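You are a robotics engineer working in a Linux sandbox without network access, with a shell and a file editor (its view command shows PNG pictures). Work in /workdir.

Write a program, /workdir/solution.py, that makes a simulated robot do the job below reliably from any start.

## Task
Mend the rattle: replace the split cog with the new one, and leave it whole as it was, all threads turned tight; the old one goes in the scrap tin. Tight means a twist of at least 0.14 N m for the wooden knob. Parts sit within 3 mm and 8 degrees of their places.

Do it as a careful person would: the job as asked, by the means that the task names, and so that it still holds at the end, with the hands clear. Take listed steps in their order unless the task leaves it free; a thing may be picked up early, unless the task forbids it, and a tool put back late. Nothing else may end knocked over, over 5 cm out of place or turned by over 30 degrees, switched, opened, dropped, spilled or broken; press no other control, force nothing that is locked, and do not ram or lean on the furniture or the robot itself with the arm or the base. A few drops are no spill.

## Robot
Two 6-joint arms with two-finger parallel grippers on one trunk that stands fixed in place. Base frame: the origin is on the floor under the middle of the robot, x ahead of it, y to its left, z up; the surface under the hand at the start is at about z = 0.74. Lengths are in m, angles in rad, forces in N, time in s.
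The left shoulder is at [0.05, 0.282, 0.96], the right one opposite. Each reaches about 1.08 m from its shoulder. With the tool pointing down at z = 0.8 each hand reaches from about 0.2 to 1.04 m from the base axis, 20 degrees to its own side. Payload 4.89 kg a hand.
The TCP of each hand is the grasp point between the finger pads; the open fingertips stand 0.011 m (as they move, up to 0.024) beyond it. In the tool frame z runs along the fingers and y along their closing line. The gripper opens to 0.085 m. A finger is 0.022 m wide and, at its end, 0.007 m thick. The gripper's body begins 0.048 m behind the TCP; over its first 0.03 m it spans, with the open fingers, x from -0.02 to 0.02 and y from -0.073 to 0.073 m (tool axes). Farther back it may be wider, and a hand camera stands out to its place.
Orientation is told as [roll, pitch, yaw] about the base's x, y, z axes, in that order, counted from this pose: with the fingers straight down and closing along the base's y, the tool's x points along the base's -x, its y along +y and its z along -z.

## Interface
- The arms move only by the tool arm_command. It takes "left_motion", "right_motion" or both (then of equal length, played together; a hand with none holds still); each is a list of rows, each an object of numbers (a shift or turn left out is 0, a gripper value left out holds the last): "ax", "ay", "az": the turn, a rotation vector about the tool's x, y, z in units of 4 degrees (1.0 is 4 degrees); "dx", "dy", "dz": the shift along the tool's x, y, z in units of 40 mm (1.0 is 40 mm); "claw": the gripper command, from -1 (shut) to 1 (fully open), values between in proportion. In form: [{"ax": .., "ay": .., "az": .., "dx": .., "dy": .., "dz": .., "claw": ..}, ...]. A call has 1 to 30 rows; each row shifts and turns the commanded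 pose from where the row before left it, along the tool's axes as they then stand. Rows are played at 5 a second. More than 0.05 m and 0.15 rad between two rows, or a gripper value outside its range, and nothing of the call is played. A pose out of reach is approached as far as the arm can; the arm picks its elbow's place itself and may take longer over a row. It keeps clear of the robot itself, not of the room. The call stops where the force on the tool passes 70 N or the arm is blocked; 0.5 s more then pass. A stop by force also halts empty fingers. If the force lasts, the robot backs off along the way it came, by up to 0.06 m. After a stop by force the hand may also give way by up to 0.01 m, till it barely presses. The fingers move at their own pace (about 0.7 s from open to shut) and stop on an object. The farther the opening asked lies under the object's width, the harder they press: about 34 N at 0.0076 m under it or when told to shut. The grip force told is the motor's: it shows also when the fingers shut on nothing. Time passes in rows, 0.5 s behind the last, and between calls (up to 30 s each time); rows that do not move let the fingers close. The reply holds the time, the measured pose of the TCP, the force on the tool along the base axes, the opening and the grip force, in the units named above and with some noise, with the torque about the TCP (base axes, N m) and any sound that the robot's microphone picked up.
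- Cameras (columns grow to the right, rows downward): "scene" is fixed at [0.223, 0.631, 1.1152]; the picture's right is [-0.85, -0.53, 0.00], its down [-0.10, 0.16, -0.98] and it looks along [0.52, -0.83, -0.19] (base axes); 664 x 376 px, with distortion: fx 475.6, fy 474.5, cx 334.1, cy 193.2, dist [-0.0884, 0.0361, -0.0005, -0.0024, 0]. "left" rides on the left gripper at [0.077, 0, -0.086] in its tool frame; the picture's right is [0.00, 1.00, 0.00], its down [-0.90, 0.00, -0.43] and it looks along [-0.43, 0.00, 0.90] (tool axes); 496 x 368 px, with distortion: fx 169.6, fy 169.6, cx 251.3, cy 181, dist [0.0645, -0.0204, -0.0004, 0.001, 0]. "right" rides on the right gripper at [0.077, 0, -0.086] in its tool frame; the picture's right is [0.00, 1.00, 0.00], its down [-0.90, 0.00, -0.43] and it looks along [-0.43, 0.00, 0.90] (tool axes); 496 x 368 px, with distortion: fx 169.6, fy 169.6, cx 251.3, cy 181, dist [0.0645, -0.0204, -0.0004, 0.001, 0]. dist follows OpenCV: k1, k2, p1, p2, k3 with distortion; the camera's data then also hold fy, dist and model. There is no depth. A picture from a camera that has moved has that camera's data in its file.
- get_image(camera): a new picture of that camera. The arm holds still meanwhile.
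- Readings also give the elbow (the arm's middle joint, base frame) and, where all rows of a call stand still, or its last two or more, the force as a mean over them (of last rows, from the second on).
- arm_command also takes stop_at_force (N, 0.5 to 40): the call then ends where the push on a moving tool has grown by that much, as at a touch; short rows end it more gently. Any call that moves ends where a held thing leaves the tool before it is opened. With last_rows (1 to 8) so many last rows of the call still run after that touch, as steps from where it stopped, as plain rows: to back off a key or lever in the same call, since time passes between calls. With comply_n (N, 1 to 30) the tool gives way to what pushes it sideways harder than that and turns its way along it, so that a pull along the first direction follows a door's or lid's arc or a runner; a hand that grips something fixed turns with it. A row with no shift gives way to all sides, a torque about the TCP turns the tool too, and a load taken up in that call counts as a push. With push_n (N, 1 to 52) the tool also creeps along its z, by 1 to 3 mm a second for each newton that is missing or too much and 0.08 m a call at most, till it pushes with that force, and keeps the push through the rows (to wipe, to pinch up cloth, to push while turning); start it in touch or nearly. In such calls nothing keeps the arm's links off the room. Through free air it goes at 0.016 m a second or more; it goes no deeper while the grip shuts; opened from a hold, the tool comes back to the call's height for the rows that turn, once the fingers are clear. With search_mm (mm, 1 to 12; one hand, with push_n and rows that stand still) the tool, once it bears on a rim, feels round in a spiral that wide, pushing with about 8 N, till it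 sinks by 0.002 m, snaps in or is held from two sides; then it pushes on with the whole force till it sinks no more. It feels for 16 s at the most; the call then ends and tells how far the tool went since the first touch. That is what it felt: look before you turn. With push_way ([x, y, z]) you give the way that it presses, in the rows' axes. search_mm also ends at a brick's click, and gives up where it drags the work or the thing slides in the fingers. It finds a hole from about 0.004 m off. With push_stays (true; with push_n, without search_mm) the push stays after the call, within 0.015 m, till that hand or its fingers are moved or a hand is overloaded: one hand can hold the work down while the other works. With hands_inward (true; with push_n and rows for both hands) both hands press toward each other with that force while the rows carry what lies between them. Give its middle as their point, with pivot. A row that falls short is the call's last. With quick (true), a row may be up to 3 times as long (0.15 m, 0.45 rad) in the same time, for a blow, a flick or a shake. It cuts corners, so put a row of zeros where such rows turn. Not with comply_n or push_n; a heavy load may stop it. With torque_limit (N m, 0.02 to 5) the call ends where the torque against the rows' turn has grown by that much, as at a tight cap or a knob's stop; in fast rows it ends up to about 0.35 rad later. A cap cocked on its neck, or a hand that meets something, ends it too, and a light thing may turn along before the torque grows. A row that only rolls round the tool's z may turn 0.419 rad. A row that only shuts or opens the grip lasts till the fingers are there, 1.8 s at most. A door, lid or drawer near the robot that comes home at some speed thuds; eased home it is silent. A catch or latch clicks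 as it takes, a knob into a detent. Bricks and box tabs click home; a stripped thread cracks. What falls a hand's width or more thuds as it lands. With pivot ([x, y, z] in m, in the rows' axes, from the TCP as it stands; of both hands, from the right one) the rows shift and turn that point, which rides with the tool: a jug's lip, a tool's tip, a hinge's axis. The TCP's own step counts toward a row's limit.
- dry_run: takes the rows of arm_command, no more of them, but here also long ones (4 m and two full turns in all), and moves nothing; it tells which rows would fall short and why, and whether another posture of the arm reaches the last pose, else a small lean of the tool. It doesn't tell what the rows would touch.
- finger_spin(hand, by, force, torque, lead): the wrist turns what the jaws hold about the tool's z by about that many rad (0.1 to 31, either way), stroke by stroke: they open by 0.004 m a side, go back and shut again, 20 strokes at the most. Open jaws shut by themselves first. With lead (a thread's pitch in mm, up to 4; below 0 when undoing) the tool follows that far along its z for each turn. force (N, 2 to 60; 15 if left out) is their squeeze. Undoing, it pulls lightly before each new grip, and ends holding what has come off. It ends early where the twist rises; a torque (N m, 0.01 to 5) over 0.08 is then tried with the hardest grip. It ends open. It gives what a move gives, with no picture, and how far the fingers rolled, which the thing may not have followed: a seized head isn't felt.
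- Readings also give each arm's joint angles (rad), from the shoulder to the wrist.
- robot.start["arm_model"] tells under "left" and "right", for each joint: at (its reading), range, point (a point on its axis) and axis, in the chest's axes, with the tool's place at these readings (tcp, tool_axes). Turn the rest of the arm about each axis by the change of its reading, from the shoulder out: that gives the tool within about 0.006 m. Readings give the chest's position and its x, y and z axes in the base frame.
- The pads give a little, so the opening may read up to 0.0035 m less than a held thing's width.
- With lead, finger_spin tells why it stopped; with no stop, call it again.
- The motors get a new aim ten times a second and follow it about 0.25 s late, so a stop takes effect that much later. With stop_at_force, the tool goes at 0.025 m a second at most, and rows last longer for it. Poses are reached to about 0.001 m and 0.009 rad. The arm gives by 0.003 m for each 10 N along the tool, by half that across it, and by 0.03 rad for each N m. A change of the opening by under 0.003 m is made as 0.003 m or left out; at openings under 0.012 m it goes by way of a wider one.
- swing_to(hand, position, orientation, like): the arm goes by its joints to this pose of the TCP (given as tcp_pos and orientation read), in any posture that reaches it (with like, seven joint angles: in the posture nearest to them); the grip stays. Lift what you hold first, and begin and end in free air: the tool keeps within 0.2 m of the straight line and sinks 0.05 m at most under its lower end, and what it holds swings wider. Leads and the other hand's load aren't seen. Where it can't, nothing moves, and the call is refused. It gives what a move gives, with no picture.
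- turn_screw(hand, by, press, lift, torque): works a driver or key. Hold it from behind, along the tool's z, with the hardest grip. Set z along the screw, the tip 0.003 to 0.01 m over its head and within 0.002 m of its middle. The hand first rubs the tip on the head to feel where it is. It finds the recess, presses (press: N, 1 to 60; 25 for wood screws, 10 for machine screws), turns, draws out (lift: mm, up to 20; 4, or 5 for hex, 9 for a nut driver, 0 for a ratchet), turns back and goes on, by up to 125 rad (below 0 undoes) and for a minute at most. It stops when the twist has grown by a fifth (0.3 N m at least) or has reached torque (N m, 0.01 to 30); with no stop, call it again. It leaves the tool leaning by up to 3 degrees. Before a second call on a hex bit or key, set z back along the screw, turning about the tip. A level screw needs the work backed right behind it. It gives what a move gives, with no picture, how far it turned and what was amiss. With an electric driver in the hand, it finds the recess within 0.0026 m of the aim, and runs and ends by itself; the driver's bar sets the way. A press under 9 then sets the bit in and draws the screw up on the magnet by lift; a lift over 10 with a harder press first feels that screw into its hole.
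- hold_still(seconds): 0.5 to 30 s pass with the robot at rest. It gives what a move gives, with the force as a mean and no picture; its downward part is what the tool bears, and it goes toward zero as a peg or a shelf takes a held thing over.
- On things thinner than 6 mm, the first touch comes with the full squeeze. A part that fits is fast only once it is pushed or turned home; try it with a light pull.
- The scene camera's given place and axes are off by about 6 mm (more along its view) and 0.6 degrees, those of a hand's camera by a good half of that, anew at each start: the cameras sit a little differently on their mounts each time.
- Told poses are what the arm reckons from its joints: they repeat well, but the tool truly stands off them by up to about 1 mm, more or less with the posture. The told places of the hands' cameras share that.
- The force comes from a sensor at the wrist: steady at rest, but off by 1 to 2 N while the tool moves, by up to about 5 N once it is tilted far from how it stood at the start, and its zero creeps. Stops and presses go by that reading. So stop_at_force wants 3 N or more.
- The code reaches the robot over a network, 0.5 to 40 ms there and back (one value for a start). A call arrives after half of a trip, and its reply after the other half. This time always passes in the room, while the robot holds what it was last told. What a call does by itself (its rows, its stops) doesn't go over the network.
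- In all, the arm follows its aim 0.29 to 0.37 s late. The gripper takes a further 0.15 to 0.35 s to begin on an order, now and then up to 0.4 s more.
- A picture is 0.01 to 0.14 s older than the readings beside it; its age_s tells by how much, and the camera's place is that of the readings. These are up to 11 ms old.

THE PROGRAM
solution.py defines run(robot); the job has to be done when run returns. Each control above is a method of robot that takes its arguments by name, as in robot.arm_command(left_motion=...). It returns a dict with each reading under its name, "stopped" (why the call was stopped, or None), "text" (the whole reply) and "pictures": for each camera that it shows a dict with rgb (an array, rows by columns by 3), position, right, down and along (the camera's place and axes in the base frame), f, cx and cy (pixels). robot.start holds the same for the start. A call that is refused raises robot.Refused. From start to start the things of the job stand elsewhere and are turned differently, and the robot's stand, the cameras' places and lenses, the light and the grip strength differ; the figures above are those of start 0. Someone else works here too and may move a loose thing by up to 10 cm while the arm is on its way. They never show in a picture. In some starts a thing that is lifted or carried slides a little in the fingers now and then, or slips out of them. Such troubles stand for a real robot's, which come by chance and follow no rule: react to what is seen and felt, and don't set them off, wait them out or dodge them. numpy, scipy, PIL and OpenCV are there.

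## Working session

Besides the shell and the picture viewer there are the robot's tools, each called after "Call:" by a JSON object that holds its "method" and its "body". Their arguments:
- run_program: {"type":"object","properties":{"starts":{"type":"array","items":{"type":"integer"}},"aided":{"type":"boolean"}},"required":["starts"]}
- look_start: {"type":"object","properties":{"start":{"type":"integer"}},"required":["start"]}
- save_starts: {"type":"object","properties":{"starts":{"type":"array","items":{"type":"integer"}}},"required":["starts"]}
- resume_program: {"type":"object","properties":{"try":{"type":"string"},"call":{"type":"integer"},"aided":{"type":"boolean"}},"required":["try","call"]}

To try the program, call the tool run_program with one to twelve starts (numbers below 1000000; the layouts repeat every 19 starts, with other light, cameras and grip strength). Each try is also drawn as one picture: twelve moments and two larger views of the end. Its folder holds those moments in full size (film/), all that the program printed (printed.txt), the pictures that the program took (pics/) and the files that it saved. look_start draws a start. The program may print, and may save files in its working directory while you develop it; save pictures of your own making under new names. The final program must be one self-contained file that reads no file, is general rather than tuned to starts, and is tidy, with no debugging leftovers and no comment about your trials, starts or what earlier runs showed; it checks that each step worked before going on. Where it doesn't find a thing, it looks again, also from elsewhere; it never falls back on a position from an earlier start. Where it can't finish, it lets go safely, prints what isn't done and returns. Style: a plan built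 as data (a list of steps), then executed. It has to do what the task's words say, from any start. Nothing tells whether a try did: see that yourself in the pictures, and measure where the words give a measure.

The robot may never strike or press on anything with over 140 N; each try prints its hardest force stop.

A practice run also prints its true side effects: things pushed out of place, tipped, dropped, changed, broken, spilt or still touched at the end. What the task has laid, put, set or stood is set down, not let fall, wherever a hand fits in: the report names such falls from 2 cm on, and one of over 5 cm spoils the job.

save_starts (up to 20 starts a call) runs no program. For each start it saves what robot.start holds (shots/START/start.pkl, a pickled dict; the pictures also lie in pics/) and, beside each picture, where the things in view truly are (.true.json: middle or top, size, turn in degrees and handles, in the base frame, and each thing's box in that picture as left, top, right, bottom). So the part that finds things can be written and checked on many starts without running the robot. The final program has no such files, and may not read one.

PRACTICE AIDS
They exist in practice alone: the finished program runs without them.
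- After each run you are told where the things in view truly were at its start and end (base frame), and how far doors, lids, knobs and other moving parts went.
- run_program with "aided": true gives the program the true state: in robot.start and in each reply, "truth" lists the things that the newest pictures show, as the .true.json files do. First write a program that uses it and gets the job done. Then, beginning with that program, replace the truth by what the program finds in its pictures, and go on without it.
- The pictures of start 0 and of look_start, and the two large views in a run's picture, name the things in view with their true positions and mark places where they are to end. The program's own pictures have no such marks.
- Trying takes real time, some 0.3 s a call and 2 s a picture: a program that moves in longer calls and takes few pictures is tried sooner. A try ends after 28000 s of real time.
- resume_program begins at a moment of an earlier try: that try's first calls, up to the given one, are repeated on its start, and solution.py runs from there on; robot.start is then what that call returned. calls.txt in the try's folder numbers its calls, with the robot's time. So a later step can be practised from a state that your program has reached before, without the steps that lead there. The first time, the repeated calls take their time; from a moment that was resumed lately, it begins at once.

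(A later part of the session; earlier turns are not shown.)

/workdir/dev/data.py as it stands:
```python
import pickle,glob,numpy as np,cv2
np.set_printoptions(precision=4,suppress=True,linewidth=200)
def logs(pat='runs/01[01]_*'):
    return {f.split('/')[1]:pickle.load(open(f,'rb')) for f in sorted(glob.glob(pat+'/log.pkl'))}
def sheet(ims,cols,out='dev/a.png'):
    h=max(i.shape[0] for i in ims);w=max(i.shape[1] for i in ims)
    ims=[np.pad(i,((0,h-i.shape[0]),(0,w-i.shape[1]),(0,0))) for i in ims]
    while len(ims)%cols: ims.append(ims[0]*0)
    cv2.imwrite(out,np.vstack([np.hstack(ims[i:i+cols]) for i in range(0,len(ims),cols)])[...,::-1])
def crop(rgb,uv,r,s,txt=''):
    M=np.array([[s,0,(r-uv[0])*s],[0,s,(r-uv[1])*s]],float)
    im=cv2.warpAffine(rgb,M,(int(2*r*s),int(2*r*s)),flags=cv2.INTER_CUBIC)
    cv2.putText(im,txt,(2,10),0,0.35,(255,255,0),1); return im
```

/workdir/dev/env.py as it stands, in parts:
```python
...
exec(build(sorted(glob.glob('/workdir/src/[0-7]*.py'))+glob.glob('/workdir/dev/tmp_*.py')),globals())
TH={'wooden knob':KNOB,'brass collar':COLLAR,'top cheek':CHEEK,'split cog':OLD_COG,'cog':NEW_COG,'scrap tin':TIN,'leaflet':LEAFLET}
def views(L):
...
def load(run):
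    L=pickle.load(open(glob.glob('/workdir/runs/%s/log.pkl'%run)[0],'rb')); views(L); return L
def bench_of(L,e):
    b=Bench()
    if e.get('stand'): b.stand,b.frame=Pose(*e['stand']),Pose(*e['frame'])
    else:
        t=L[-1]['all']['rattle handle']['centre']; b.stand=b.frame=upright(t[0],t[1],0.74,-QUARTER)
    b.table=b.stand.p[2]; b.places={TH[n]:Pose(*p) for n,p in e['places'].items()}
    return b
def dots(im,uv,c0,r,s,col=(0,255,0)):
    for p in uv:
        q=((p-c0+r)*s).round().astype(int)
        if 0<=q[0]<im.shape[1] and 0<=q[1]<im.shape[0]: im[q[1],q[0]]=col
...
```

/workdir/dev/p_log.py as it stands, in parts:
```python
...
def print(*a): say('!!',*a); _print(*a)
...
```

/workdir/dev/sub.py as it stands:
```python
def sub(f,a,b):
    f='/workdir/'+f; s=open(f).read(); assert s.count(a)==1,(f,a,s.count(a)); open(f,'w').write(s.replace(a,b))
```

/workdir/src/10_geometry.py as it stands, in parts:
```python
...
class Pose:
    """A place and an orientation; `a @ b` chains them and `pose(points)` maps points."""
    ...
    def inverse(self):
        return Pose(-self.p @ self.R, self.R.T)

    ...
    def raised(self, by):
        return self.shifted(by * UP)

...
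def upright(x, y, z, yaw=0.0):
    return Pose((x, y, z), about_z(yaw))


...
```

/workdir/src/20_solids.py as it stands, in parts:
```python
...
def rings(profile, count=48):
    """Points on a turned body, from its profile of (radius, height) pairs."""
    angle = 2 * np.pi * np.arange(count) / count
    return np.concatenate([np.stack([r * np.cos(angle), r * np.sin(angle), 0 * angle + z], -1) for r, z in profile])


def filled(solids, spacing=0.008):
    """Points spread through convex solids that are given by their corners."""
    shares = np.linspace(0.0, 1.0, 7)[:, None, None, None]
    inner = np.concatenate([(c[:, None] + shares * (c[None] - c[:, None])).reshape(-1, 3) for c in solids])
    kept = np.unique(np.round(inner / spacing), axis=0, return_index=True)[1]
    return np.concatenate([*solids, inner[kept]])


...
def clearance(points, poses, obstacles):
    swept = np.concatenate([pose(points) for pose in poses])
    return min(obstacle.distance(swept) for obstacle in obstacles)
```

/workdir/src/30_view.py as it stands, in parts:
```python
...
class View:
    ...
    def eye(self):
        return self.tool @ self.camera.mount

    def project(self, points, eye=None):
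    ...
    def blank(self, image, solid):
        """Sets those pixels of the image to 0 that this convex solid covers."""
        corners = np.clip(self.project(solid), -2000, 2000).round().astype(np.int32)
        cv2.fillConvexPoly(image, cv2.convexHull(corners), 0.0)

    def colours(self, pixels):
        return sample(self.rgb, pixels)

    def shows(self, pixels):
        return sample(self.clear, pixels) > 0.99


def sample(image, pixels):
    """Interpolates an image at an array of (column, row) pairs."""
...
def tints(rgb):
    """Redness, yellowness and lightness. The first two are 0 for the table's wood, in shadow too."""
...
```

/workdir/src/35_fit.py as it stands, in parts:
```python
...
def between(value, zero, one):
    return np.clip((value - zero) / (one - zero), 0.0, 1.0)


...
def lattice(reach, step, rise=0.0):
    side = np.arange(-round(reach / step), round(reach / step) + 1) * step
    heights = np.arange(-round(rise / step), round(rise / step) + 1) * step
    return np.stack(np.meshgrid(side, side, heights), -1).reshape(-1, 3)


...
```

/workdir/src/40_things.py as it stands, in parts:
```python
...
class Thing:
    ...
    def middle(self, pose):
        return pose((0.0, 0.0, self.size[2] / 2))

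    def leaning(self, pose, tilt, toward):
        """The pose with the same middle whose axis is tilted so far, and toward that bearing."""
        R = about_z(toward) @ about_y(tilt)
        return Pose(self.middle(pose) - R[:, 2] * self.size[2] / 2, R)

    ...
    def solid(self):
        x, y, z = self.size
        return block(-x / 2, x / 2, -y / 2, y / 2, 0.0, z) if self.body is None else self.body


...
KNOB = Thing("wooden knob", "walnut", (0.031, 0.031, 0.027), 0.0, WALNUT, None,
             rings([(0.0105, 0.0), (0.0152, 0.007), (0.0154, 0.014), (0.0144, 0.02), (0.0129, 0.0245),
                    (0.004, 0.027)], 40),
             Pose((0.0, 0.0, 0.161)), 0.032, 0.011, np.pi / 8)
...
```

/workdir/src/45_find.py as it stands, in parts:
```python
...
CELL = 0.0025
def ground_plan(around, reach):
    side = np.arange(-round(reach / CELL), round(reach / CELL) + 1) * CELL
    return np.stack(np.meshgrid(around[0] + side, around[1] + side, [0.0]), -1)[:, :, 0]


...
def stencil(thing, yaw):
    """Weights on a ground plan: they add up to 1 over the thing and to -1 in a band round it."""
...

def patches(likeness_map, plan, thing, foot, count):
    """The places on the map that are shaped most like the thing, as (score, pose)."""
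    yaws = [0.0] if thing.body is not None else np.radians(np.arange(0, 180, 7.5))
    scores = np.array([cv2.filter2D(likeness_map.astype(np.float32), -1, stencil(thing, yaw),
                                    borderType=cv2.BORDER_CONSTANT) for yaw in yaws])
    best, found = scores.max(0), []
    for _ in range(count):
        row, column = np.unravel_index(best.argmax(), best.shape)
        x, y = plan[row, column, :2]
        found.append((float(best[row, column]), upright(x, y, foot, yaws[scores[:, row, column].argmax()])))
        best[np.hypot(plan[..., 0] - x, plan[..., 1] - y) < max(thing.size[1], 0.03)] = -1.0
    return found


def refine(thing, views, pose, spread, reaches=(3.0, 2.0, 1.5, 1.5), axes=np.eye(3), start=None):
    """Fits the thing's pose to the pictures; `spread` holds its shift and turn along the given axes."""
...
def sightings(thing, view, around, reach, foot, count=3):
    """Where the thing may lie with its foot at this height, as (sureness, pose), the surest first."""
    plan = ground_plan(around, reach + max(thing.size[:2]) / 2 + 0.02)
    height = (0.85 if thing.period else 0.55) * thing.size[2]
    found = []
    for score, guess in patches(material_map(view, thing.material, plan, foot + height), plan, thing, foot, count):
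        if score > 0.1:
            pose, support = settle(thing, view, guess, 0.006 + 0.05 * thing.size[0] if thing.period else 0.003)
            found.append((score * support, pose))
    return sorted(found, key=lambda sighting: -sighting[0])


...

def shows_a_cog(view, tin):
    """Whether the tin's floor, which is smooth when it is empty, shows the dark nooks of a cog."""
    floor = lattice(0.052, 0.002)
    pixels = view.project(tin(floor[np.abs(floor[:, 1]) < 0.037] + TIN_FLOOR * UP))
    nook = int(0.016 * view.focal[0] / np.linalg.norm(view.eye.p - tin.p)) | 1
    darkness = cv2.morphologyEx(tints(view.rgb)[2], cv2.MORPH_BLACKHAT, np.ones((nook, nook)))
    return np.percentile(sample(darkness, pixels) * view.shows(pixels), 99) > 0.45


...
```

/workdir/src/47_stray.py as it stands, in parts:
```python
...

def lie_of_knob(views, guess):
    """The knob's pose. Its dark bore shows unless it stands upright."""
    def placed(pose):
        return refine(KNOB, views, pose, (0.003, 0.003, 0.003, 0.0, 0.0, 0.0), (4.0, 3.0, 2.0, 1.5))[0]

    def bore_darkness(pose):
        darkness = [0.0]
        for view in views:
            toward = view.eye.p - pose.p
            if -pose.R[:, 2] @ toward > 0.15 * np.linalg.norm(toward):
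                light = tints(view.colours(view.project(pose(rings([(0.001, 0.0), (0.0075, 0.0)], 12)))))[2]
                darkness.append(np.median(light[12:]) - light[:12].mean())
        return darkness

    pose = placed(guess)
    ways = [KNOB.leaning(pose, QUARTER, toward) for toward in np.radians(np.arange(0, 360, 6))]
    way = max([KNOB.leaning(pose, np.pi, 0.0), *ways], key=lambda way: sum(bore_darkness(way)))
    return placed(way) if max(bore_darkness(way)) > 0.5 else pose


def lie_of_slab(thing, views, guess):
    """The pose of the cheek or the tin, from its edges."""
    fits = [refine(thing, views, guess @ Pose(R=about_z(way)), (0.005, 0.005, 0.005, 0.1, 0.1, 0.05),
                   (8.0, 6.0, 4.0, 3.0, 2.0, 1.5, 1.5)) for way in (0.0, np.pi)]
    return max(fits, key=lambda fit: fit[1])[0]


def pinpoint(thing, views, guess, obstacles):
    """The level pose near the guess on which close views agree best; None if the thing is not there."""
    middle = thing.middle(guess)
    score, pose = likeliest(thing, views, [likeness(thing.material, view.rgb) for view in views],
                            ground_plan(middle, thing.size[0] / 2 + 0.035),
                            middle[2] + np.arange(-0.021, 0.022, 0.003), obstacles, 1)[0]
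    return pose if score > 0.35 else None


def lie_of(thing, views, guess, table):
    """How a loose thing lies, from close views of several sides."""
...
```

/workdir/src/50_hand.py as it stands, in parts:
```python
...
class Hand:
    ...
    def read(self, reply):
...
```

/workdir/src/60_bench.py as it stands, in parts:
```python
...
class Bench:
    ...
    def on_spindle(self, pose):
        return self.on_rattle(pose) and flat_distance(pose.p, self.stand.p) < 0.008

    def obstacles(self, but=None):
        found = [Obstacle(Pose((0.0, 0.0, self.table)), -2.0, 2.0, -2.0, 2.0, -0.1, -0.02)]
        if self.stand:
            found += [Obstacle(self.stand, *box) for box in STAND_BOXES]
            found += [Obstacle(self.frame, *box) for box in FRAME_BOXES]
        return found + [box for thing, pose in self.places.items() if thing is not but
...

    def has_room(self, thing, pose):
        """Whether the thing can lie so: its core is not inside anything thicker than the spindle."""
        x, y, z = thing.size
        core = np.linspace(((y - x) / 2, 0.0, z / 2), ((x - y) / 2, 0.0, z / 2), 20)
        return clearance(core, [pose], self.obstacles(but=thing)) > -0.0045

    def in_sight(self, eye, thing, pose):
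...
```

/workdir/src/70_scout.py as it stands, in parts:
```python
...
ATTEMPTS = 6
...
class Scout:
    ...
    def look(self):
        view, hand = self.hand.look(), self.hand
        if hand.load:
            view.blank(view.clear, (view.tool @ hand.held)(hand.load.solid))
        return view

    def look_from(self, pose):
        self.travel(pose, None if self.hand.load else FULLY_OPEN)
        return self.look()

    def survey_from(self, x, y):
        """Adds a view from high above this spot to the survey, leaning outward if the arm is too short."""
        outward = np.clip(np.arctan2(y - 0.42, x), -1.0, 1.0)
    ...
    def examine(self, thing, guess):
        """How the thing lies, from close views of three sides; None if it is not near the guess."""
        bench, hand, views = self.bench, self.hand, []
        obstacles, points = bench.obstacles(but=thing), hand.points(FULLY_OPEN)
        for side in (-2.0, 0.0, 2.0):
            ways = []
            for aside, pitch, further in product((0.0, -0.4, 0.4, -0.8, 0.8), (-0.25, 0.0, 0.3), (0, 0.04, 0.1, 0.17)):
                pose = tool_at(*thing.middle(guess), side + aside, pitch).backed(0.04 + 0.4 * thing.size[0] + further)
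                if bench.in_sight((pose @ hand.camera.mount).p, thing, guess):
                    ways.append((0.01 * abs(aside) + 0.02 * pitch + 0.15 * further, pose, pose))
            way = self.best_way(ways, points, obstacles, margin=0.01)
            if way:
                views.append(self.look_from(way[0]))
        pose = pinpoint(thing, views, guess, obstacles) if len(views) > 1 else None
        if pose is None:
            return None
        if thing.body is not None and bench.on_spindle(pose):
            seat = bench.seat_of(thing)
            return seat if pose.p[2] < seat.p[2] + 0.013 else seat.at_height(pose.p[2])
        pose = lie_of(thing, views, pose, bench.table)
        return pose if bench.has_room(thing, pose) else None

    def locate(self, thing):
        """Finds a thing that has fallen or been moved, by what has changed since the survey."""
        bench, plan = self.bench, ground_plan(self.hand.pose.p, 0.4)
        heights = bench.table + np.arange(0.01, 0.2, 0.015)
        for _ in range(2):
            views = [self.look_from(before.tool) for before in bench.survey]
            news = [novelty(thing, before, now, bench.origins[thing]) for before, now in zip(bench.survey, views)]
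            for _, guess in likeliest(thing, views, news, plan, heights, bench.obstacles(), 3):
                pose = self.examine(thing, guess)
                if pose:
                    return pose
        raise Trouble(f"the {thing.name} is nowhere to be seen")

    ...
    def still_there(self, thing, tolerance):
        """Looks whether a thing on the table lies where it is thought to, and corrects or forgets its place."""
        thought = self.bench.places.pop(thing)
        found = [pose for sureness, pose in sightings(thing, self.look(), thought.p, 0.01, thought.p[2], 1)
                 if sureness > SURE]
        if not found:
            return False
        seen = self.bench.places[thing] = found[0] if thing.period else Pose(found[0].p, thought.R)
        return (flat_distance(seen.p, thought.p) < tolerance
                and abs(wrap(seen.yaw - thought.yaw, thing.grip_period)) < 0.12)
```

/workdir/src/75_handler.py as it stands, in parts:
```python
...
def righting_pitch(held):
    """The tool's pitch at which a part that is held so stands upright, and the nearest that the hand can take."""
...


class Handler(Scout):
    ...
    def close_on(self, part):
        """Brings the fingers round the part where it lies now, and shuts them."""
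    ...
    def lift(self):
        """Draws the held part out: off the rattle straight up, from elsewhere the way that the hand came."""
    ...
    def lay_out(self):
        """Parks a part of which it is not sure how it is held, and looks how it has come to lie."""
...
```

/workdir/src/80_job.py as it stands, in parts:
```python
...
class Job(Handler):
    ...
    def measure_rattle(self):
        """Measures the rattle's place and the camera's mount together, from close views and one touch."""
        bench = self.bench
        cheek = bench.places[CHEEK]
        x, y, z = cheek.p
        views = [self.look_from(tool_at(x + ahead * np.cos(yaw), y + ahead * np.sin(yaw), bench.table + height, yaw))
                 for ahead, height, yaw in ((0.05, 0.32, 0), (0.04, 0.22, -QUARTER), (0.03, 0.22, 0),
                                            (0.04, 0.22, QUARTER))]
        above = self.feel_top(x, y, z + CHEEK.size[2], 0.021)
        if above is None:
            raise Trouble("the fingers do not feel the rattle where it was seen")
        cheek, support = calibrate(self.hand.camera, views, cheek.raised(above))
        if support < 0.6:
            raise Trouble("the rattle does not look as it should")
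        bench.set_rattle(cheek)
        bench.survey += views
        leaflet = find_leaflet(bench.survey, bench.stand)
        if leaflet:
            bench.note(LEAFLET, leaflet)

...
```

View /workdir/dev/a.png

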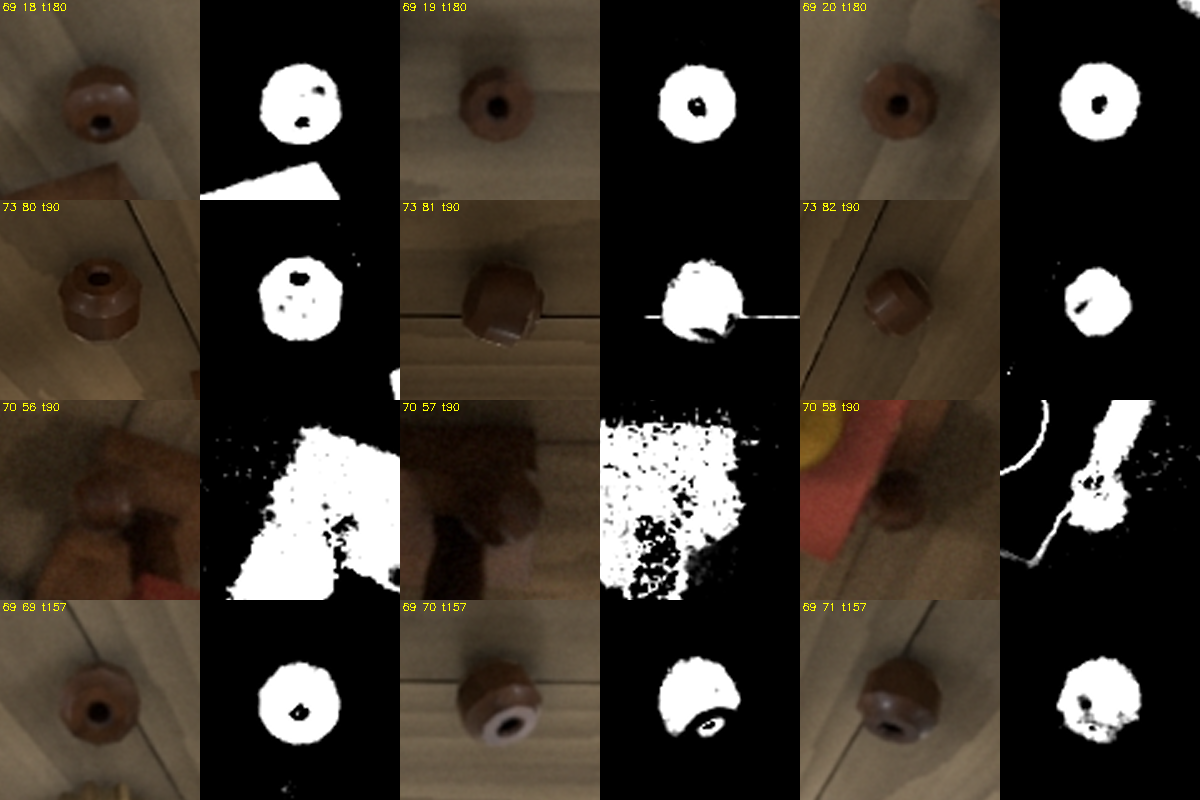

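View /workdir/dev/b.png

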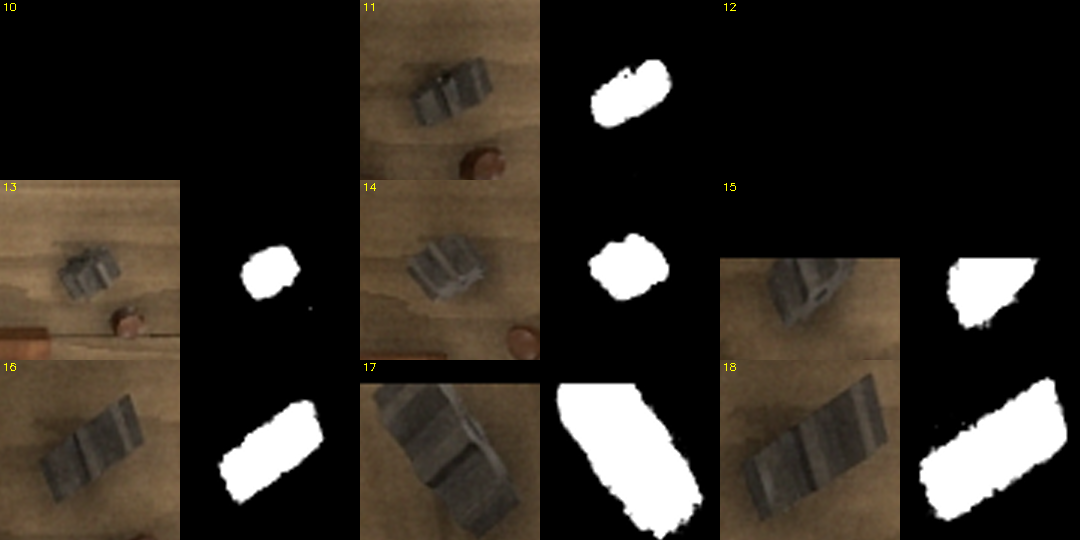

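```bash
cd /workdir && python - <<'E'
import sys; sys.path.insert(0,'dev')
from sub import sub
sub('src/30_view.py','''        corners = np.clip(self.project(solid), -2000, 2000).round().astype(np.int32)
        cv2.fillConvexPoly(image, cv2.convexHull(corners), 0.0)
''','''        depth = self.eye.inverse()(solid)[:, 2] - 0.01
        ahead = depth > 0
        if ahead.any():
            share = depth[ahead, None] / (depth[ahead, None] - depth[~ahead])
            cut = solid[ahead, None] + share[..., None] * (solid[~ahead] - solid[ahead, None])
            corners = self.project(np.concatenate([solid[ahead], cut.reshape(-1, 3)]))
            cv2.fillConvexPoly(image, cv2.convexHull(corners.round().astype(np.int32)), 0.0)
''')
E
cat > dev/t1.py <<'E'
from env import *
ims=[]
L=load('019_start69'); name='wooden knob'
for idx in ((18,19,20),(57,58,59),(60,61,62),(63,64,65),(66,67,68)):
    V=[L[i]['view'] for i in idx]; e=L[idx[-1]]; t=e['all'][name]; b=bench_of(L,e)
    g=upright(*(np.array(t['centre'])-(0.003,0.002,0.0135)))
    p=pinpoint(KNOB,V,g,b.obstacles(but=KNOB)); p=lie_of(KNOB,V,p,b.table)
    print(t,np.round(1000*(KNOB.middle(p)-t['centre']),1),np.degrees([p.tilt,p.yaw]))
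    for i in idx:
        v=L[i]['view']; c=v.project(np.array(t['centre'])); im=crop(L[i]['pic']['rgb'],c,28,3.5,'%d t%d'%(i,t['tilt'])); im=np.clip(im*1.6,0,255).astype(np.uint8)
        dots(im,v.project(p(rings([(0.004,0)],30))),c,28,3.5); ims.append(im)
sheet(ims,6)
E
python dev/t1.py
```

```text
{'name': 'wooden knob', 'centre': [0.703, 0.279, 0.753], 'size': [0.032, 0.032, 0.027], 'yaw': -127.0, 'tilt': 180, 'foot_top_z': [0.74, 0.767]} [ 0.2 -0.6  0.7] [180.  -0.]
{'name': 'wooden knob', 'centre': [0.595, 0.408, 0.753], 'size': [0.032, 0.032, 0.027], 'yaw': -68.0, 'tilt': 180, 'foot_top_z': [0.74, 0.767]} [-0.1 -0.4  0.7] [180.   0.]
{'name': 'wooden knob', 'centre': [0.619, 0.405, 0.756], 'size': [0.032, 0.032, 0.027], 'yaw': -90.0, 'tilt': 90, 'foot_top_z': [0.735, 0.777]} [ 1.2 -1.2 -0.4] [90. 66.]
{'name': 'wooden knob', 'centre': [0.617, 0.402, 0.756], 'size': [0.032, 0.032, 0.027], 'yaw': 96.0, 'tilt': 117, 'foot_top_z': [0.736, 0.777]} [ 0.5  1.  -0.4] [90. -6.]
{'name': 'wooden knob', 'centre': [0.622, 0.402, 0.756], 'size': [0.032, 0.032, 0.027], 'yaw': 0.0, 'tilt': 90, 'foot_top_z': [0.736, 0.776]} [ 1.2  1.2 -0.4] [90. 48.]
```

View /workdir/dev/a.png

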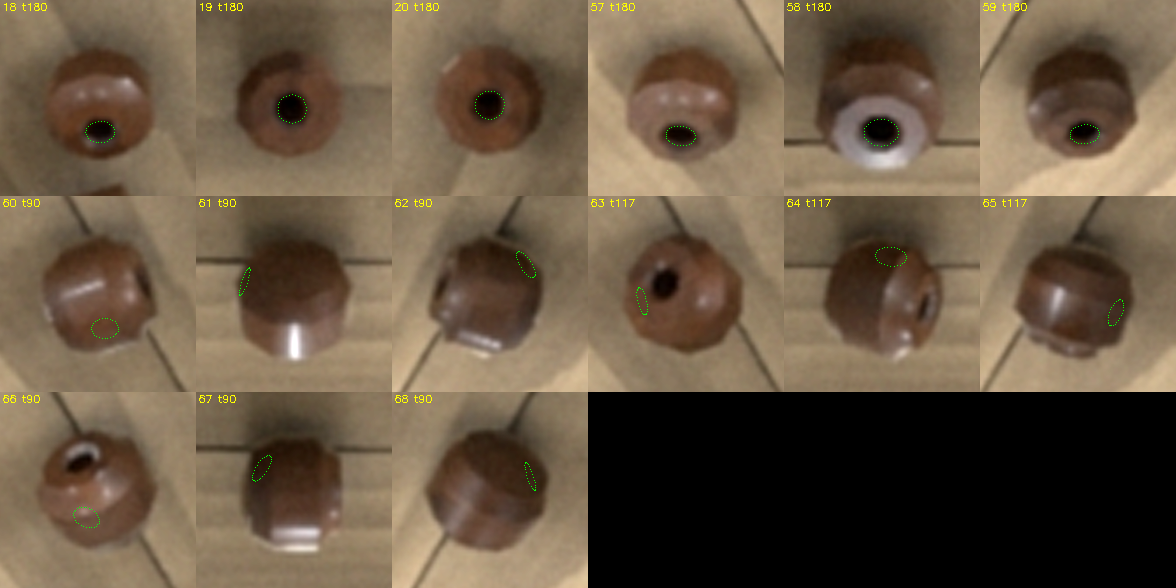

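```bash
cd /workdir && python - <<'E'
import sys; sys.path.insert(0,'dev')
from sub import sub
s=open('src/47_stray.py').read()
a=s.index('def lie_of_knob'); b=s.index('def lie_of_slab')
s=s[:a]+'''def lie_of_knob(views, guess):
    """The knob's pose. Its dark bore shows from some side unless it stands upright."""
    def placed(pose):
        return refine(KNOB, views, pose, (0.003, 0.003, 0.003, 0.0, 0.0, 0.0), (4.0, 3.0, 2.0, 1.5))[0]

    pose = placed(guess)
    middle = KNOB.middle(pose)
    ways = [KNOB.leaning(pose, *np.radians(lean)) for lean in product(range(84, 181, 6), range(0, 360, 6))]
    bores = np.array([way.p for way in ways])
    darkness = 0.0
    for view in views:
        sight = view.eye.p - middle
        facing = (bores - middle) @ sight / (np.linalg.norm(sight) * KNOB.size[2] / 2)
        lightness = np.median(tints(view.colours(view.project(middle + lattice(0.008, 0.002))))[2])
        nooks = dark_nooks(view, middle, 0.012, lightness)
        darkness += sample(cv2.GaussianBlur(nooks, (0, 0), 1.0), view.project(bores)) * between(facing, 0.05, 0.25)
    DBG.append(darkness.max())
    return placed(ways[darkness.argmax()]) if darkness.max() > 0.35 else pose


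'''+s[b:]
open('src/47_stray.py','w').write(s)
sub('src/45_find.py','''def shows_a_cog(view, tin):''','''def dark_nooks(view, place, width, brightest=np.inf):
    """How much darker than its surroundings each pixel is, in dark spots that are narrower than `width`."""
    size = int(width * view.focal[0] / np.linalg.norm(view.eye.p - place)) | 1
    return cv2.morphologyEx(np.minimum(tints(view.rgb)[2], brightest), cv2.MORPH_BLACKHAT, np.ones((size, size)))


def shows_a_cog(view, tin):''')
sub('src/45_find.py','''    nook = int(0.016 * view.focal[0] / np.linalg.norm(view.eye.p - tin.p)) | 1
    darkness = cv2.morphologyEx(tints(view.rgb)[2], cv2.MORPH_BLACKHAT, np.ones((nook, nook)))
    return np.percentile(sample(darkness, pixels) * view.shows(pixels), 99) > 0.45
''','''    return np.percentile(sample(dark_nooks(view, tin.p, 0.016), pixels) * view.shows(pixels), 99) > 0.45
''')
E
cat >> dev/env.py <<'E'
DBG=[]
def close_groups(pat,name):
    """groups of close views of the named thing, with the truth"""
    for f in sorted(glob.glob('/workdir/runs/%s/log.pkl'%pat)):
        run=f.split('/')[-2]; L=load(run); G=[]
        for i,e in enumerate(L):
            if not('examine' in e['by'] or e['tag'].startswith('close') and 'still' not in e['by']) or name not in e['all']: continue
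            t=e['all'][name]; q=Pose(*e['tool']).inverse()(t['centre'])
            if np.hypot(q[0],q[1])>0.025+0.0*q[2] or t['centre'][2]<0.7: continue
            if G and G[-1][-1]==i-1 and Pose(*e['tool']).yaw>Pose(*L[i-1]['tool']).yaw: G[-1].append(i)
            else: G.append([i])
        for g in G:
            if len(g)>1: yield run,L,g,L[g[-1]]['all'][name]
E
cat > dev/t1.py <<'E'
from env import *
ims=[]; name='wooden knob'
for run,L,idx,t in close_groups(sys.argv[1],name):
    V=[L[i]['view'] for i in idx]; e=L[idx[-1]]; b=bench_of(L,e)
    g=upright(*(np.array(t['centre'])-(0.003,0.002,0.0135)))
    p=pinpoint(KNOB,V,g,b.obstacles(but=KNOB))
    if p is None: print(run,idx,'none'); continue
    p=lie_of(KNOB,V,p,b.table)
    print(run,idx,'true',t['tilt'],np.round(1000*(KNOB.middle(p)-t['centre']),1),np.degrees([p.tilt,p.yaw]).round(),'dark %.2f'%DBG[-1])
    if t['tilt'] not in(0,180):
      for i in (idx+idx)[:3]:
        v=L[i]['view']; c=v.project(np.array(t['centre'])); im=crop(L[i]['pic']['rgb'],c,22,2.3,'%d t%d'%(i,t['tilt'])); im=np.clip(im*1.6,0,255).astype(np.uint8)
        if (v.eye.p-p.p)@p.R[:,2]<0: dots(im,v.project(p(rings([(0.004,0)],30))),c,22,2.3)
        ims.append(im)
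sheet(ims,12)
E
python dev/t1.py '01[69]_*'
```

```text
016_start60 [12, 13, 14] true 0 [ 1.1  0.2 -1.1] [102. -48.] dark 0.93
016_start60 [22, 23, 24] true 0 [ 1.5 -0.1  2.4] [102.  66.] dark 1.01
016_start61 [12, 13, 14] true 0 [ 0.4 -0.8 -2.2] [102.  -6.] dark 0.80
016_start61 [22, 23, 24] true 180 [-1.1  0.3  0.5] [180.  -0.] dark 3.04
016_start63 [12, 13, 14] true 0 [2.7 0.7 2.4] [102.  60.] dark 1.28
016_start64 [12, 13, 14] true 180 [-0.2 -0.6  0.8] [174. -18.] dark 4.70
016_start65 [12, 13, 14] true 90 [-0.3  0.3 -0.3] [108. -30.] dark 1.10
019_start52 [59, 60, 61] true 0 [0.6 0.8 2.5] [102.  60.] dark 0.87
019_start52 [64, 65, 66] true 0 [0.1 0.2 2.7] [108.  78.] dark 0.98
019_start69 [18, 19, 20] true 180 [ 0.2 -0.6  0.7] [180.  -0.] dark 3.85
019_start69 [30, 31, 32] true 180 [ 0.2 -0.1  0.7] [180.  -0.] dark 3.75
019_start69 [42, 43, 44] true 180 [-0.  -0.1  1. ] [ 174. -144.] dark 3.77
019_start69 [54, 55, 56] true 180 [ 0.6 -0.4  0.7] [180.   0.] dark 4.35
019_start69 [60, 61, 62] true 90 [ 1.5  0.5 -0.1] [ 84. 108.] dark 0.80
019_start69 [63, 64, 65] true 117 [0.5 1.3 1.1] [126. -90.] dark 1.73
019_start69 [66, 67, 68] true 90 [ 0.4  0.2 -0.1] [108. -90.] dark 1.40
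019_start69 [69, 70, 71] true 157 [ 0.4 -0.7  0.4] [ 156. -102.] dark 3.13
019_start70 [18, 19, 20] true 0 [-0.2  0.   3.4] [108.  78.] dark 1.01
019_start70 [56, 57, 58] true 90 [  5.7 -37.1   1.2] [102. -96.] dark 0.77
019_start73 [30, 31, 32] true 90 [-0.5  0.7  0.2] [108. -72.] dark 0.95
019_start73 [80, 81, 82] true 90 [0.3 0.6 0.2] [ 108. -108.] dark 1.49
019_start73 [90, 91, 92] true 90 [0.9 1.2 0.2] [ 108. -138.] dark 1.14
019_start73 [108, 109, 110] true 90 [-0.4 -0.5 -0.1] [102.  30.] dark 1.31
019_start73 [118, 119, 120] true 90 [-0.1 -0.1 -0.1] [102.  42.] dark 1.58
019_start73 [121, 122, 123] true 0 [-0.2  0.4  3.7] [114.  78.] dark 1.11
```

View /workdir/dev/a.png

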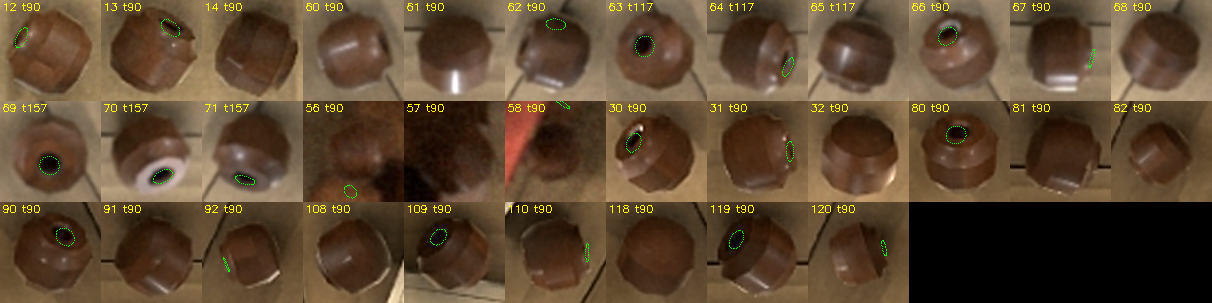

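```bash
cd /workdir && cat > dev/t2.py <<'E'
from env import *
ims=[]; name='wooden knob'
for run,L,idx,t in close_groups('01[69]_*',name):
    if (run[-2:],idx[0]) not in(('60',12),('63',12),('52',59),('73',121),('69',60),('73',30),('65',12),('73',90)): continue
    for i in (idx+idx)[:3]:
        v=L[i]['view']; m=np.array(t['centre']); c=v.project(m)
        li=np.median(tints(v.colours(v.project(m+lattice(0.008,0.002))))[2])
        n=dark_nooks(v,m,0.012,li); d=li-tints(v.rgb)[2]
        ims+=[np.clip(crop(L[i]['pic']['rgb'],c,22,2.3,'%d t%d'%(i,t['tilt']))*1.6,0,255).astype(np.uint8),crop(np.dstack([np.clip(n*170,0,255).astype(np.uint8)]*3),c,22,2.3,'%.1f'%li)]
sheet(ims,12)
E
python dev/t2.py
```

```text
(no output)
```

View /workdir/dev/a.png

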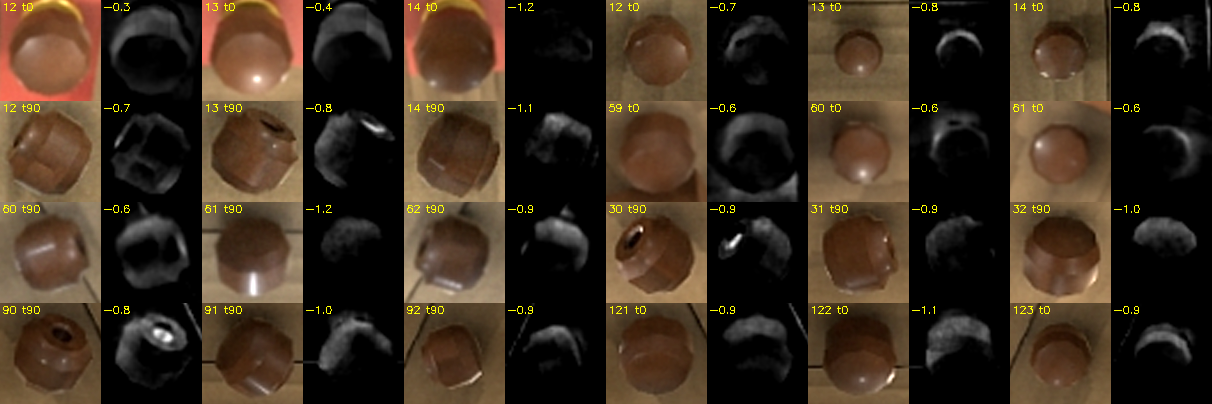

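```bash
cd /workdir && python - <<'E'
import sys; sys.path.insert(0,'dev')
from sub import sub
s=open('src/47_stray.py').read()
a=s.index('def lie_of_knob'); b=s.index('def lie_of_slab')
s=s[:a]+'''def lie_of_knob(views, guess):
    """The knob's pose. Its bore shows from some side, darker than all round it, unless it stands upright."""
    def placed(pose):
        return refine(KNOB, views, pose, (0.003, 0.003, 0.003, 0.0, 0.0, 0.0), (4.0, 3.0, 2.0, 1.5))[0]

    pose = placed(guess)
    ways = [KNOB.leaning(pose, *np.radians(lean)) for lean in product(range(84, 181, 6), range(0, 360, 6))]
    mouth = rings([(0.0015, 0.002), (0.0068, 0.002)], 16)
    mouths, outward = np.array([way(mouth) for way in ways]), np.array([-way.R[:, 2] for way in ways])
    darkness = []
    for view in views:
        sight = view.eye.p - KNOB.middle(pose)
        light = tints(view.colours(view.project(mouths)))[2]
        facing = outward @ sight > 0.25 * np.linalg.norm(sight)
        darkness.append(facing * (np.percentile(light[:, 16:], 15, axis=1) - light[:, :16].mean(1)))
    darkness = np.max(darkness, 0)
    DBG.append(darkness.max())
    return placed(ways[darkness.argmax()]) if darkness.max() > 0.25 else pose


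'''+s[b:]
open('src/47_stray.py','w').write(s)
s=open('src/45_find.py').read()
a=s.index('def dark_nooks'); b=s.index('def shows_a_cog')
s=s[:a]+s[b:]
open('src/45_find.py','w').write(s)
sub('src/45_find.py','''    return np.percentile(sample(dark_nooks(view, tin.p, 0.016), pixels) * view.shows(pixels), 99) > 0.45
''','''    nook = int(0.016 * view.focal[0] / np.linalg.norm(view.eye.p - tin.p)) | 1
    darkness = cv2.morphologyEx(tints(view.rgb)[2], cv2.MORPH_BLACKHAT, np.ones((nook, nook)))
    return np.percentile(sample(darkness, pixels) * view.shows(pixels), 99) > 0.45
''')
E
python dev/t1.py '01[69]_*'
```

```text
016_start60 [12, 13, 14] true 0 [-0.1 -0.5 -0.3] [0. 0.] dark 0.10
016_start60 [22, 23, 24] true 0 [ 0.7 -0.8  0.5] [0. 0.] dark 0.15
016_start61 [12, 13, 14] true 0 [-0.3 -0.9 -1.1] [0. 0.] dark 0.11
016_start61 [22, 23, 24] true 180 [-1.1  0.2  0.8] [174. 180.] dark 1.39
016_start63 [12, 13, 14] true 0 [1.3 0.2 0.5] [0. 0.] dark 0.11
016_start64 [12, 13, 14] true 180 [-0.5 -0.8  0.8] [174. -96.] dark 1.96
016_start65 [12, 13, 14] true 90 [-0.2  0.1 -0.6] [ 90. -36.] dark 0.73
019_start52 [59, 60, 61] true 0 [0.4 0.9 0.5] [ 0. -0.] dark 0.03
019_start52 [64, 65, 66] true 0 [0.2 0.1 0.5] [0. 0.] dark 0.07
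019_start69 [18, 19, 20] true 180 [ 0.5 -0.7  1. ] [174.  30.] dark 1.89
019_start69 [30, 31, 32] true 180 [0.1 0.  1. ] [174. 120.] dark 1.87
019_start69 [42, 43, 44] true 180 [ 0.1 -0.1  1. ] [174. 120.] dark 1.87
019_start69 [54, 55, 56] true 180 [ 0.4 -0.4  1. ] [174. 180.] dark 1.85
019_start69 [60, 61, 62] true 90 [ 1.1 -0.3 -2.3] [0. 0.] dark 0.16
019_start69 [63, 64, 65] true 117 [0.3 1.2 0.8] [120. -84.] dark 1.63
019_start69 [66, 67, 68] true 90 [ 0.5  0.3 -0.5] [ 96. -90.] dark 0.98
019_start69 [69, 70, 71] true 157 [-0.1 -0.6  1.1] [ 150. -120.] dark 1.79
019_start70 [18, 19, 20] true 0 [-0.2  0.1  1.2] [ 0. -0.] dark 0.19
019_start70 [56, 57, 58] true 90 [  7.3 -38.4  -0.2] [0. 0.] dark 0.14
019_start73 [30, 31, 32] true 90 [-0.6  0.7 -0.2] [ 96. -60.] dark 0.88
019_start73 [80, 81, 82] true 90 [ 0.6  0.8 -0.2] [  96. -108.] dark 0.98
019_start73 [90, 91, 92] true 90 [ 0.8  0.8 -0.2] [  96. -144.] dark 0.72
019_start73 [108, 109, 110] true 90 [-0.6 -0.3 -0.2] [90. 36.] dark 0.67
019_start73 [118, 119, 120] true 90 [-0.1 -0.  -0.2] [90. 48.] dark 0.84
019_start73 [121, 122, 123] true 0 [-0.3  0.1  0.9] [0. 0.] dark 0.22
```

```bash
cd /workdir && python - <<'E'
import sys; sys.path.insert(0,'dev')
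from sub import sub
sub('src/47_stray.py','''    DBG.append(darkness.max())
    return placed(ways[darkness.argmax()]) if darkness.max() > 0.25 else pose''','''    return placed(ways[darkness.argmax()]) if darkness.max() > 0.4 else pose''')
sub('src/45_find.py','''def patches(likeness_map, plan, thing, foot, count):
    """The places on the map that are shaped most like the thing, as (score, pose)."""
''','''def search_plan(thing, around, reach):
    """A ground plan with room for the thing's stencil wherever its middle is within reach."""
    return ground_plan(around, reach + len(stencil(thing, 0.0)) // 2 * CELL)


def patches(likeness_map, plan, thing, foot, count):
    """The places on a search plan that are shaped most like the thing, as (score, pose)."""
''')
sub('src/45_find.py','''    best, found = scores.max(0), []
''','''    inner = slice(len(stencil(thing, 0.0)) // 2, -(len(stencil(thing, 0.0)) // 2))
    scores, plan = scores[:, inner, inner], plan[inner, inner]
    best, found = scores.max(0), []
''')
sub('src/45_find.py','''    plan = ground_plan(around, reach + max(thing.size[:2]) / 2 + 0.02)
''','''    plan = search_plan(thing, around, reach)
''')
sub('src/47_stray.py','''ground_plan(middle, thing.size[0] / 2 + 0.035),''','''search_plan(thing, middle, 0.012 + 0.1 * thing.size[0]),''')
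sub('src/47_stray.py','score > 0.35 else None','score > 0.45 else None')
sub('src/60_bench.py','''    def has_room(self, thing, pose):
        """Whether the thing can lie so: its core is not inside anything thicker than the spindle."""
        x, y, z = thing.size
        core = np.linspace(((y - x) / 2, 0.0, z / 2), ((x - y) / 2, 0.0, z / 2), 20)
        return clearance(core, [pose], self.obstacles(but=thing)) > -0.0045
''','''    def can_lie(self, thing, pose):
        """Whether the thing would rest on something, with its core inside nothing thicker than the spindle."""
        (x, y, z), obstacles = thing.size, self.obstacles(but=thing)
        core = np.linspace(((y - x) / 2, 0.0, z / 2), ((x - y) / 2, 0.0, z / 2), 20)
        lowered = pose.raised(-0.008)(filled([thing.solid]))
        return (clearance(core, [pose], obstacles) > -0.0045
                and (lowered[:, 2].min() < self.table or clearance(lowered, [Pose()], obstacles) < 0))
''')
sub('src/70_scout.py','bench.has_room(thing, pose)','bench.can_lie(thing, pose)')
sub('src/70_scout.py','''        bench, plan = self.bench, ground_plan(self.hand.pose.p, 0.4)
        heights = bench.table + np.arange(0.01, 0.2, 0.015)
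''','''        bench = self.bench
        plan, heights = search_plan(thing, bench.stand.p, 0.55), bench.table + np.arange(0.01, 0.2, 0.015)
''')
sub('src/70_scout.py','''from close views of three sides''','''from close views all round it''')
sub('src/70_scout.py','''        for side in (-2.0, 0.0, 2.0):''','''        for side in (-2.2, -1.1, 0.0, 1.1, 2.2):''')
sub('src/70_scout.py','product((0.0, -0.4, 0.4, -0.8, 0.8), (-0.25, 0.0, 0.3), (0, 0.04, 0.1, 0.17))','product((0.0, -0.4, 0.4), (-0.3, 0.0, 0.3), (0.0, 0.04, 0.1, 0.17))')
sub('src/70_scout.py','thought.p, 0.01, thought.p[2], 1)','thought.p, 0.015, thought.p[2], 1)')
sub('src/75_handler.py','''        hand = self.hand
        for _ in range(ATTEMPTS):
            if hand.load:
                return
            self.close_on(part)
            level = (hand.pose @ hand.held).level
            self.lift()
            if not level or part is KNOB and abs(righting_pitch(hand.held)[0]) > 0.05:
                self.lay_out()
''','''        hand = self.hand
        if hand.load:
            return
        for _ in range(2 * ATTEMPTS):
            self.close_on(part)
            level = (hand.pose @ hand.held).level
            self.lift()
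            if level and (part is not KNOB or abs(righting_pitch(hand.held)[0]) < 0.05):
                return
            self.lay_out()
''')
E
cat > dev/t3.py <<'E'
from env import *
import time
_l=likeliest
def likeliest(*a): r=_l(*a); DBG.append(r[0][0]); return r
import env; env.likeliest=likeliest
for name in sys.argv[2:] or ('wooden knob','brass collar','split cog','cog','top cheek'):
  th=TH[name]; last=None
  for run,L,idx,t in close_groups(sys.argv[1],name):
    if last and last[0]==run and np.linalg.norm(np.subtract(last[1],t['centre']))<0.02: continue
    last=run,t['centre']
    V=[L[i]['view'] for i in idx]; e=L[idx[-1]]; b=bench_of(L,e)
    g=upright(*(np.array(t['centre'])-(0.004,0.003,th.size[2]/2-0.004)),np.radians(t['yaw']))
    p=pinpoint(th,V,g,b.obstacles(but=th)); s=DBG[-1]
    if p is None: print(run[4:],name,idx[0],'none %.2f'%s,t['centre'],t['tilt']); continue
    sp=th.body is not None and b.on_spindle(p)
    if not sp: p=lie_of(th,V,p,b.table)
    print(run[4:],name,idx[0],'%.2f z%.3f'%(s,t['centre'][2]),'tilt',t['tilt'],round(np.degrees(p.tilt)),np.round(1000*(th.middle(p)-t['centre'])).astype(int),'spindle' if sp else '' if b.can_lie(th,p) else 'CANNOT')
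E
python dev/t3.py '01[689]_*'
```

```text
start60 wooden knob 12 0.89 z0.922 tilt 0 0 [-2 -1  1] spindle
start60 wooden knob 22 0.94 z0.753 tilt 0 0 [1 0 0] 
start61 wooden knob 12 0.90 z0.922 tilt 0 0 [ 1 -1 -2] spindle
start61 wooden knob 22 0.93 z0.753 tilt 180 174 [ 0 -1  1] 
start63 wooden knob 12 0.97 z0.753 tilt 0 0 [1 0 0] 
start64 wooden knob 12 0.91 z0.753 tilt 180 174 [ 0 -1  1] 
start65 wooden knob 12 0.99 z0.756 tilt 90 90 [ 0  0 -1] 
start52 wooden knob 59 0.87 z0.753 tilt 0 0 [0 1 1] 
start52 wooden knob 64 0.95 z0.753 tilt 0 0 [0 0 1] 
start69 wooden knob 18 0.91 z0.753 tilt 180 174 [ 0 -1  1] 
start69 wooden knob 54 0.86 z0.753 tilt 180 174 [0 0 1] 
start69 wooden knob 60 0.92 z0.756 tilt 90 0 [ 1  0 -2] 
start70 wooden knob 18 0.89 z0.753 tilt 0 0 [0 0 1] 
start70 wooden knob 56 0.52 z0.790 tilt 90 0 [2 1 5] 
start73 wooden knob 30 0.92 z0.756 tilt 90 96 [-1  1  0] 
start73 wooden knob 80 0.93 z0.756 tilt 90 96 [1 1 0] 
start73 wooden knob 108 0.91 z0.756 tilt 90 90 [-1  0  0] 
start73 wooden knob 118 0.92 z0.756 tilt 90 90 [0 0 0] 
start60 brass collar 12 none 0.04 [0.6, 0.094, 0.893] 1
start61 brass collar 12 none 0.06 [0.601, 0.145, 0.893] 1
start61 brass collar 32 0.98 z0.745 tilt 0 0 [0 0 0] 
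start62 brass collar 22 0.67 z0.754 tilt 90 81 [0 0 0] 
start63 brass collar 22 0.92 z0.745 tilt 0 0 [ 0 -2  0] 
start64 brass collar 22 0.95 z0.745 tilt 0 0 [1 0 0] 
start65 brass collar 22 0.88 z0.893 tilt 1 0 [0 0 1] 
start65 brass collar 32 0.95 z0.745 tilt 0 0 [0 0 0] 
start52 brass collar 18 0.94 z0.745 tilt 0 0 [0 0 0] 
start68 brass collar 18 0.84 z0.745 tilt 180 0 [-1  0  0] 
start71 brass collar 59 0.73 z0.745 tilt 0 0 [0 0 0] 
start71 brass collar 72 0.87 z0.745 tilt 180 0 [0 0 0] 
start72 brass collar 18 0.76 z0.893 tilt 1 0 [-2  2  4] spindle
start73 brass collar 67 0.86 z0.745 tilt 0 0 [0 1 0] 
start60 split cog 12 none 0.01 [0.6, 0.094, 0.864] 0
start61 split cog 12 none 0.00 [0.6, 0.145, 0.864] 0
start61 split cog 52 0.98 z0.765 tilt 4 0 [ 0 -2 -1] 
start62 split cog 42 0.98 z0.753 tilt 180 0 [1 1 0] 
start63 split cog 52 0.97 z0.764 tilt 0 0 [0 0 0] 
start64 split cog 52 0.97 z0.760 tilt 161 0 [-1  0 -1] 
start65 split cog 52 0.97 z0.753 tilt 180 0 [0 0 0] 
start56 split cog 20 0.86 z0.864 tilt 0 0 [1 2 7] spindle
start56 split cog 23 0.82 z0.765 tilt 90 90 [0 1 1] 
start71 split cog 20 0.92 z0.891 tilt 6 0 [0 0 3] 
start72 split cog 18 none 0.05 [0.7, 0.145, 0.864] 0
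start62 cog 52 0.94 z0.753 tilt 0 0 [ 1 -1  0] 
start63 cog 62 0.86 z0.761 tilt 159 24 [ 0 -8  9] 
start64 cog 62 0.93 z0.753 tilt 180 0 [0 0 0] 
start65 cog 62 0.91 z0.917 tilt 35 0 [ 1 -1  4] spindle
start71 cog 35 0.90 z0.765 tilt 38 38 [1 1 1] 
start71 cog 38 0.80 z0.753 tilt 0 0 [0 0 0] 
start61 top cheek 42 0.89 z0.752 tilt 4 4 [-1  0  0] 
start62 top cheek 32 0.90 z0.745 tilt 0 0 [0 0 0] 
start63 top cheek 32 0.92 z0.884 tilt 1 0 [0 0 0] 
start63 top cheek 42 0.97 z0.745 tilt 180 0 [1 1 0] 
start64 top cheek 32 0.92 z0.884 tilt 1 0 [0 0 0] 
start64 top cheek 42 0.94 z0.762 tilt 11 11 [0 0 0] 
start65 top cheek 42 0.91 z0.745 tilt 180 0 [0 0 0] 
start12 top cheek 25 0.96 z0.745 tilt 0 0 [0 0 1] 
start57 top cheek 25 0.97 z0.745 tilt 0 0 [0 0 0] 
start52 top cheek 38 0.90 z0.745 tilt 0 0 [0 0 1] 
start68 top cheek 31 0.60 z0.764 tilt 90 4 [ 2  3 -6] CANNOT
start70 top cheek 31 0.76 z0.760 tilt 170 10 [1 0 1] 
start73 top cheek 50 0.95 z0.745 tilt 0 0 [0 1 1] 
```

```bash
cd /workdir && cat > dev/t2.py <<'E'
from env import *
ims=[]
for run,i,name in (('016_start62',33,'top cheek'),('016_start63',43,'top cheek'),('016_start65',43,'top cheek'),('019_start68',32,'top cheek'),('016_start62',53,'cog'),('016_start64',63,'cog'),('019_start52',19,'brass collar'),('019_start68',19,'brass collar')):
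    L=load(run); e=L[i]; t=e['all'][name]; r=100 if 'cheek' in name else 40
    ims.append(np.clip(1.3*crop(e['pic']['rgb'],e['view'].project(np.array(t['centre'])),r,150/r,'%s t%d'%(run,t['tilt'])),0,255).astype(np.uint8))
sheet(ims,4)
E
python dev/t2.py
```

```text
(no output)
```

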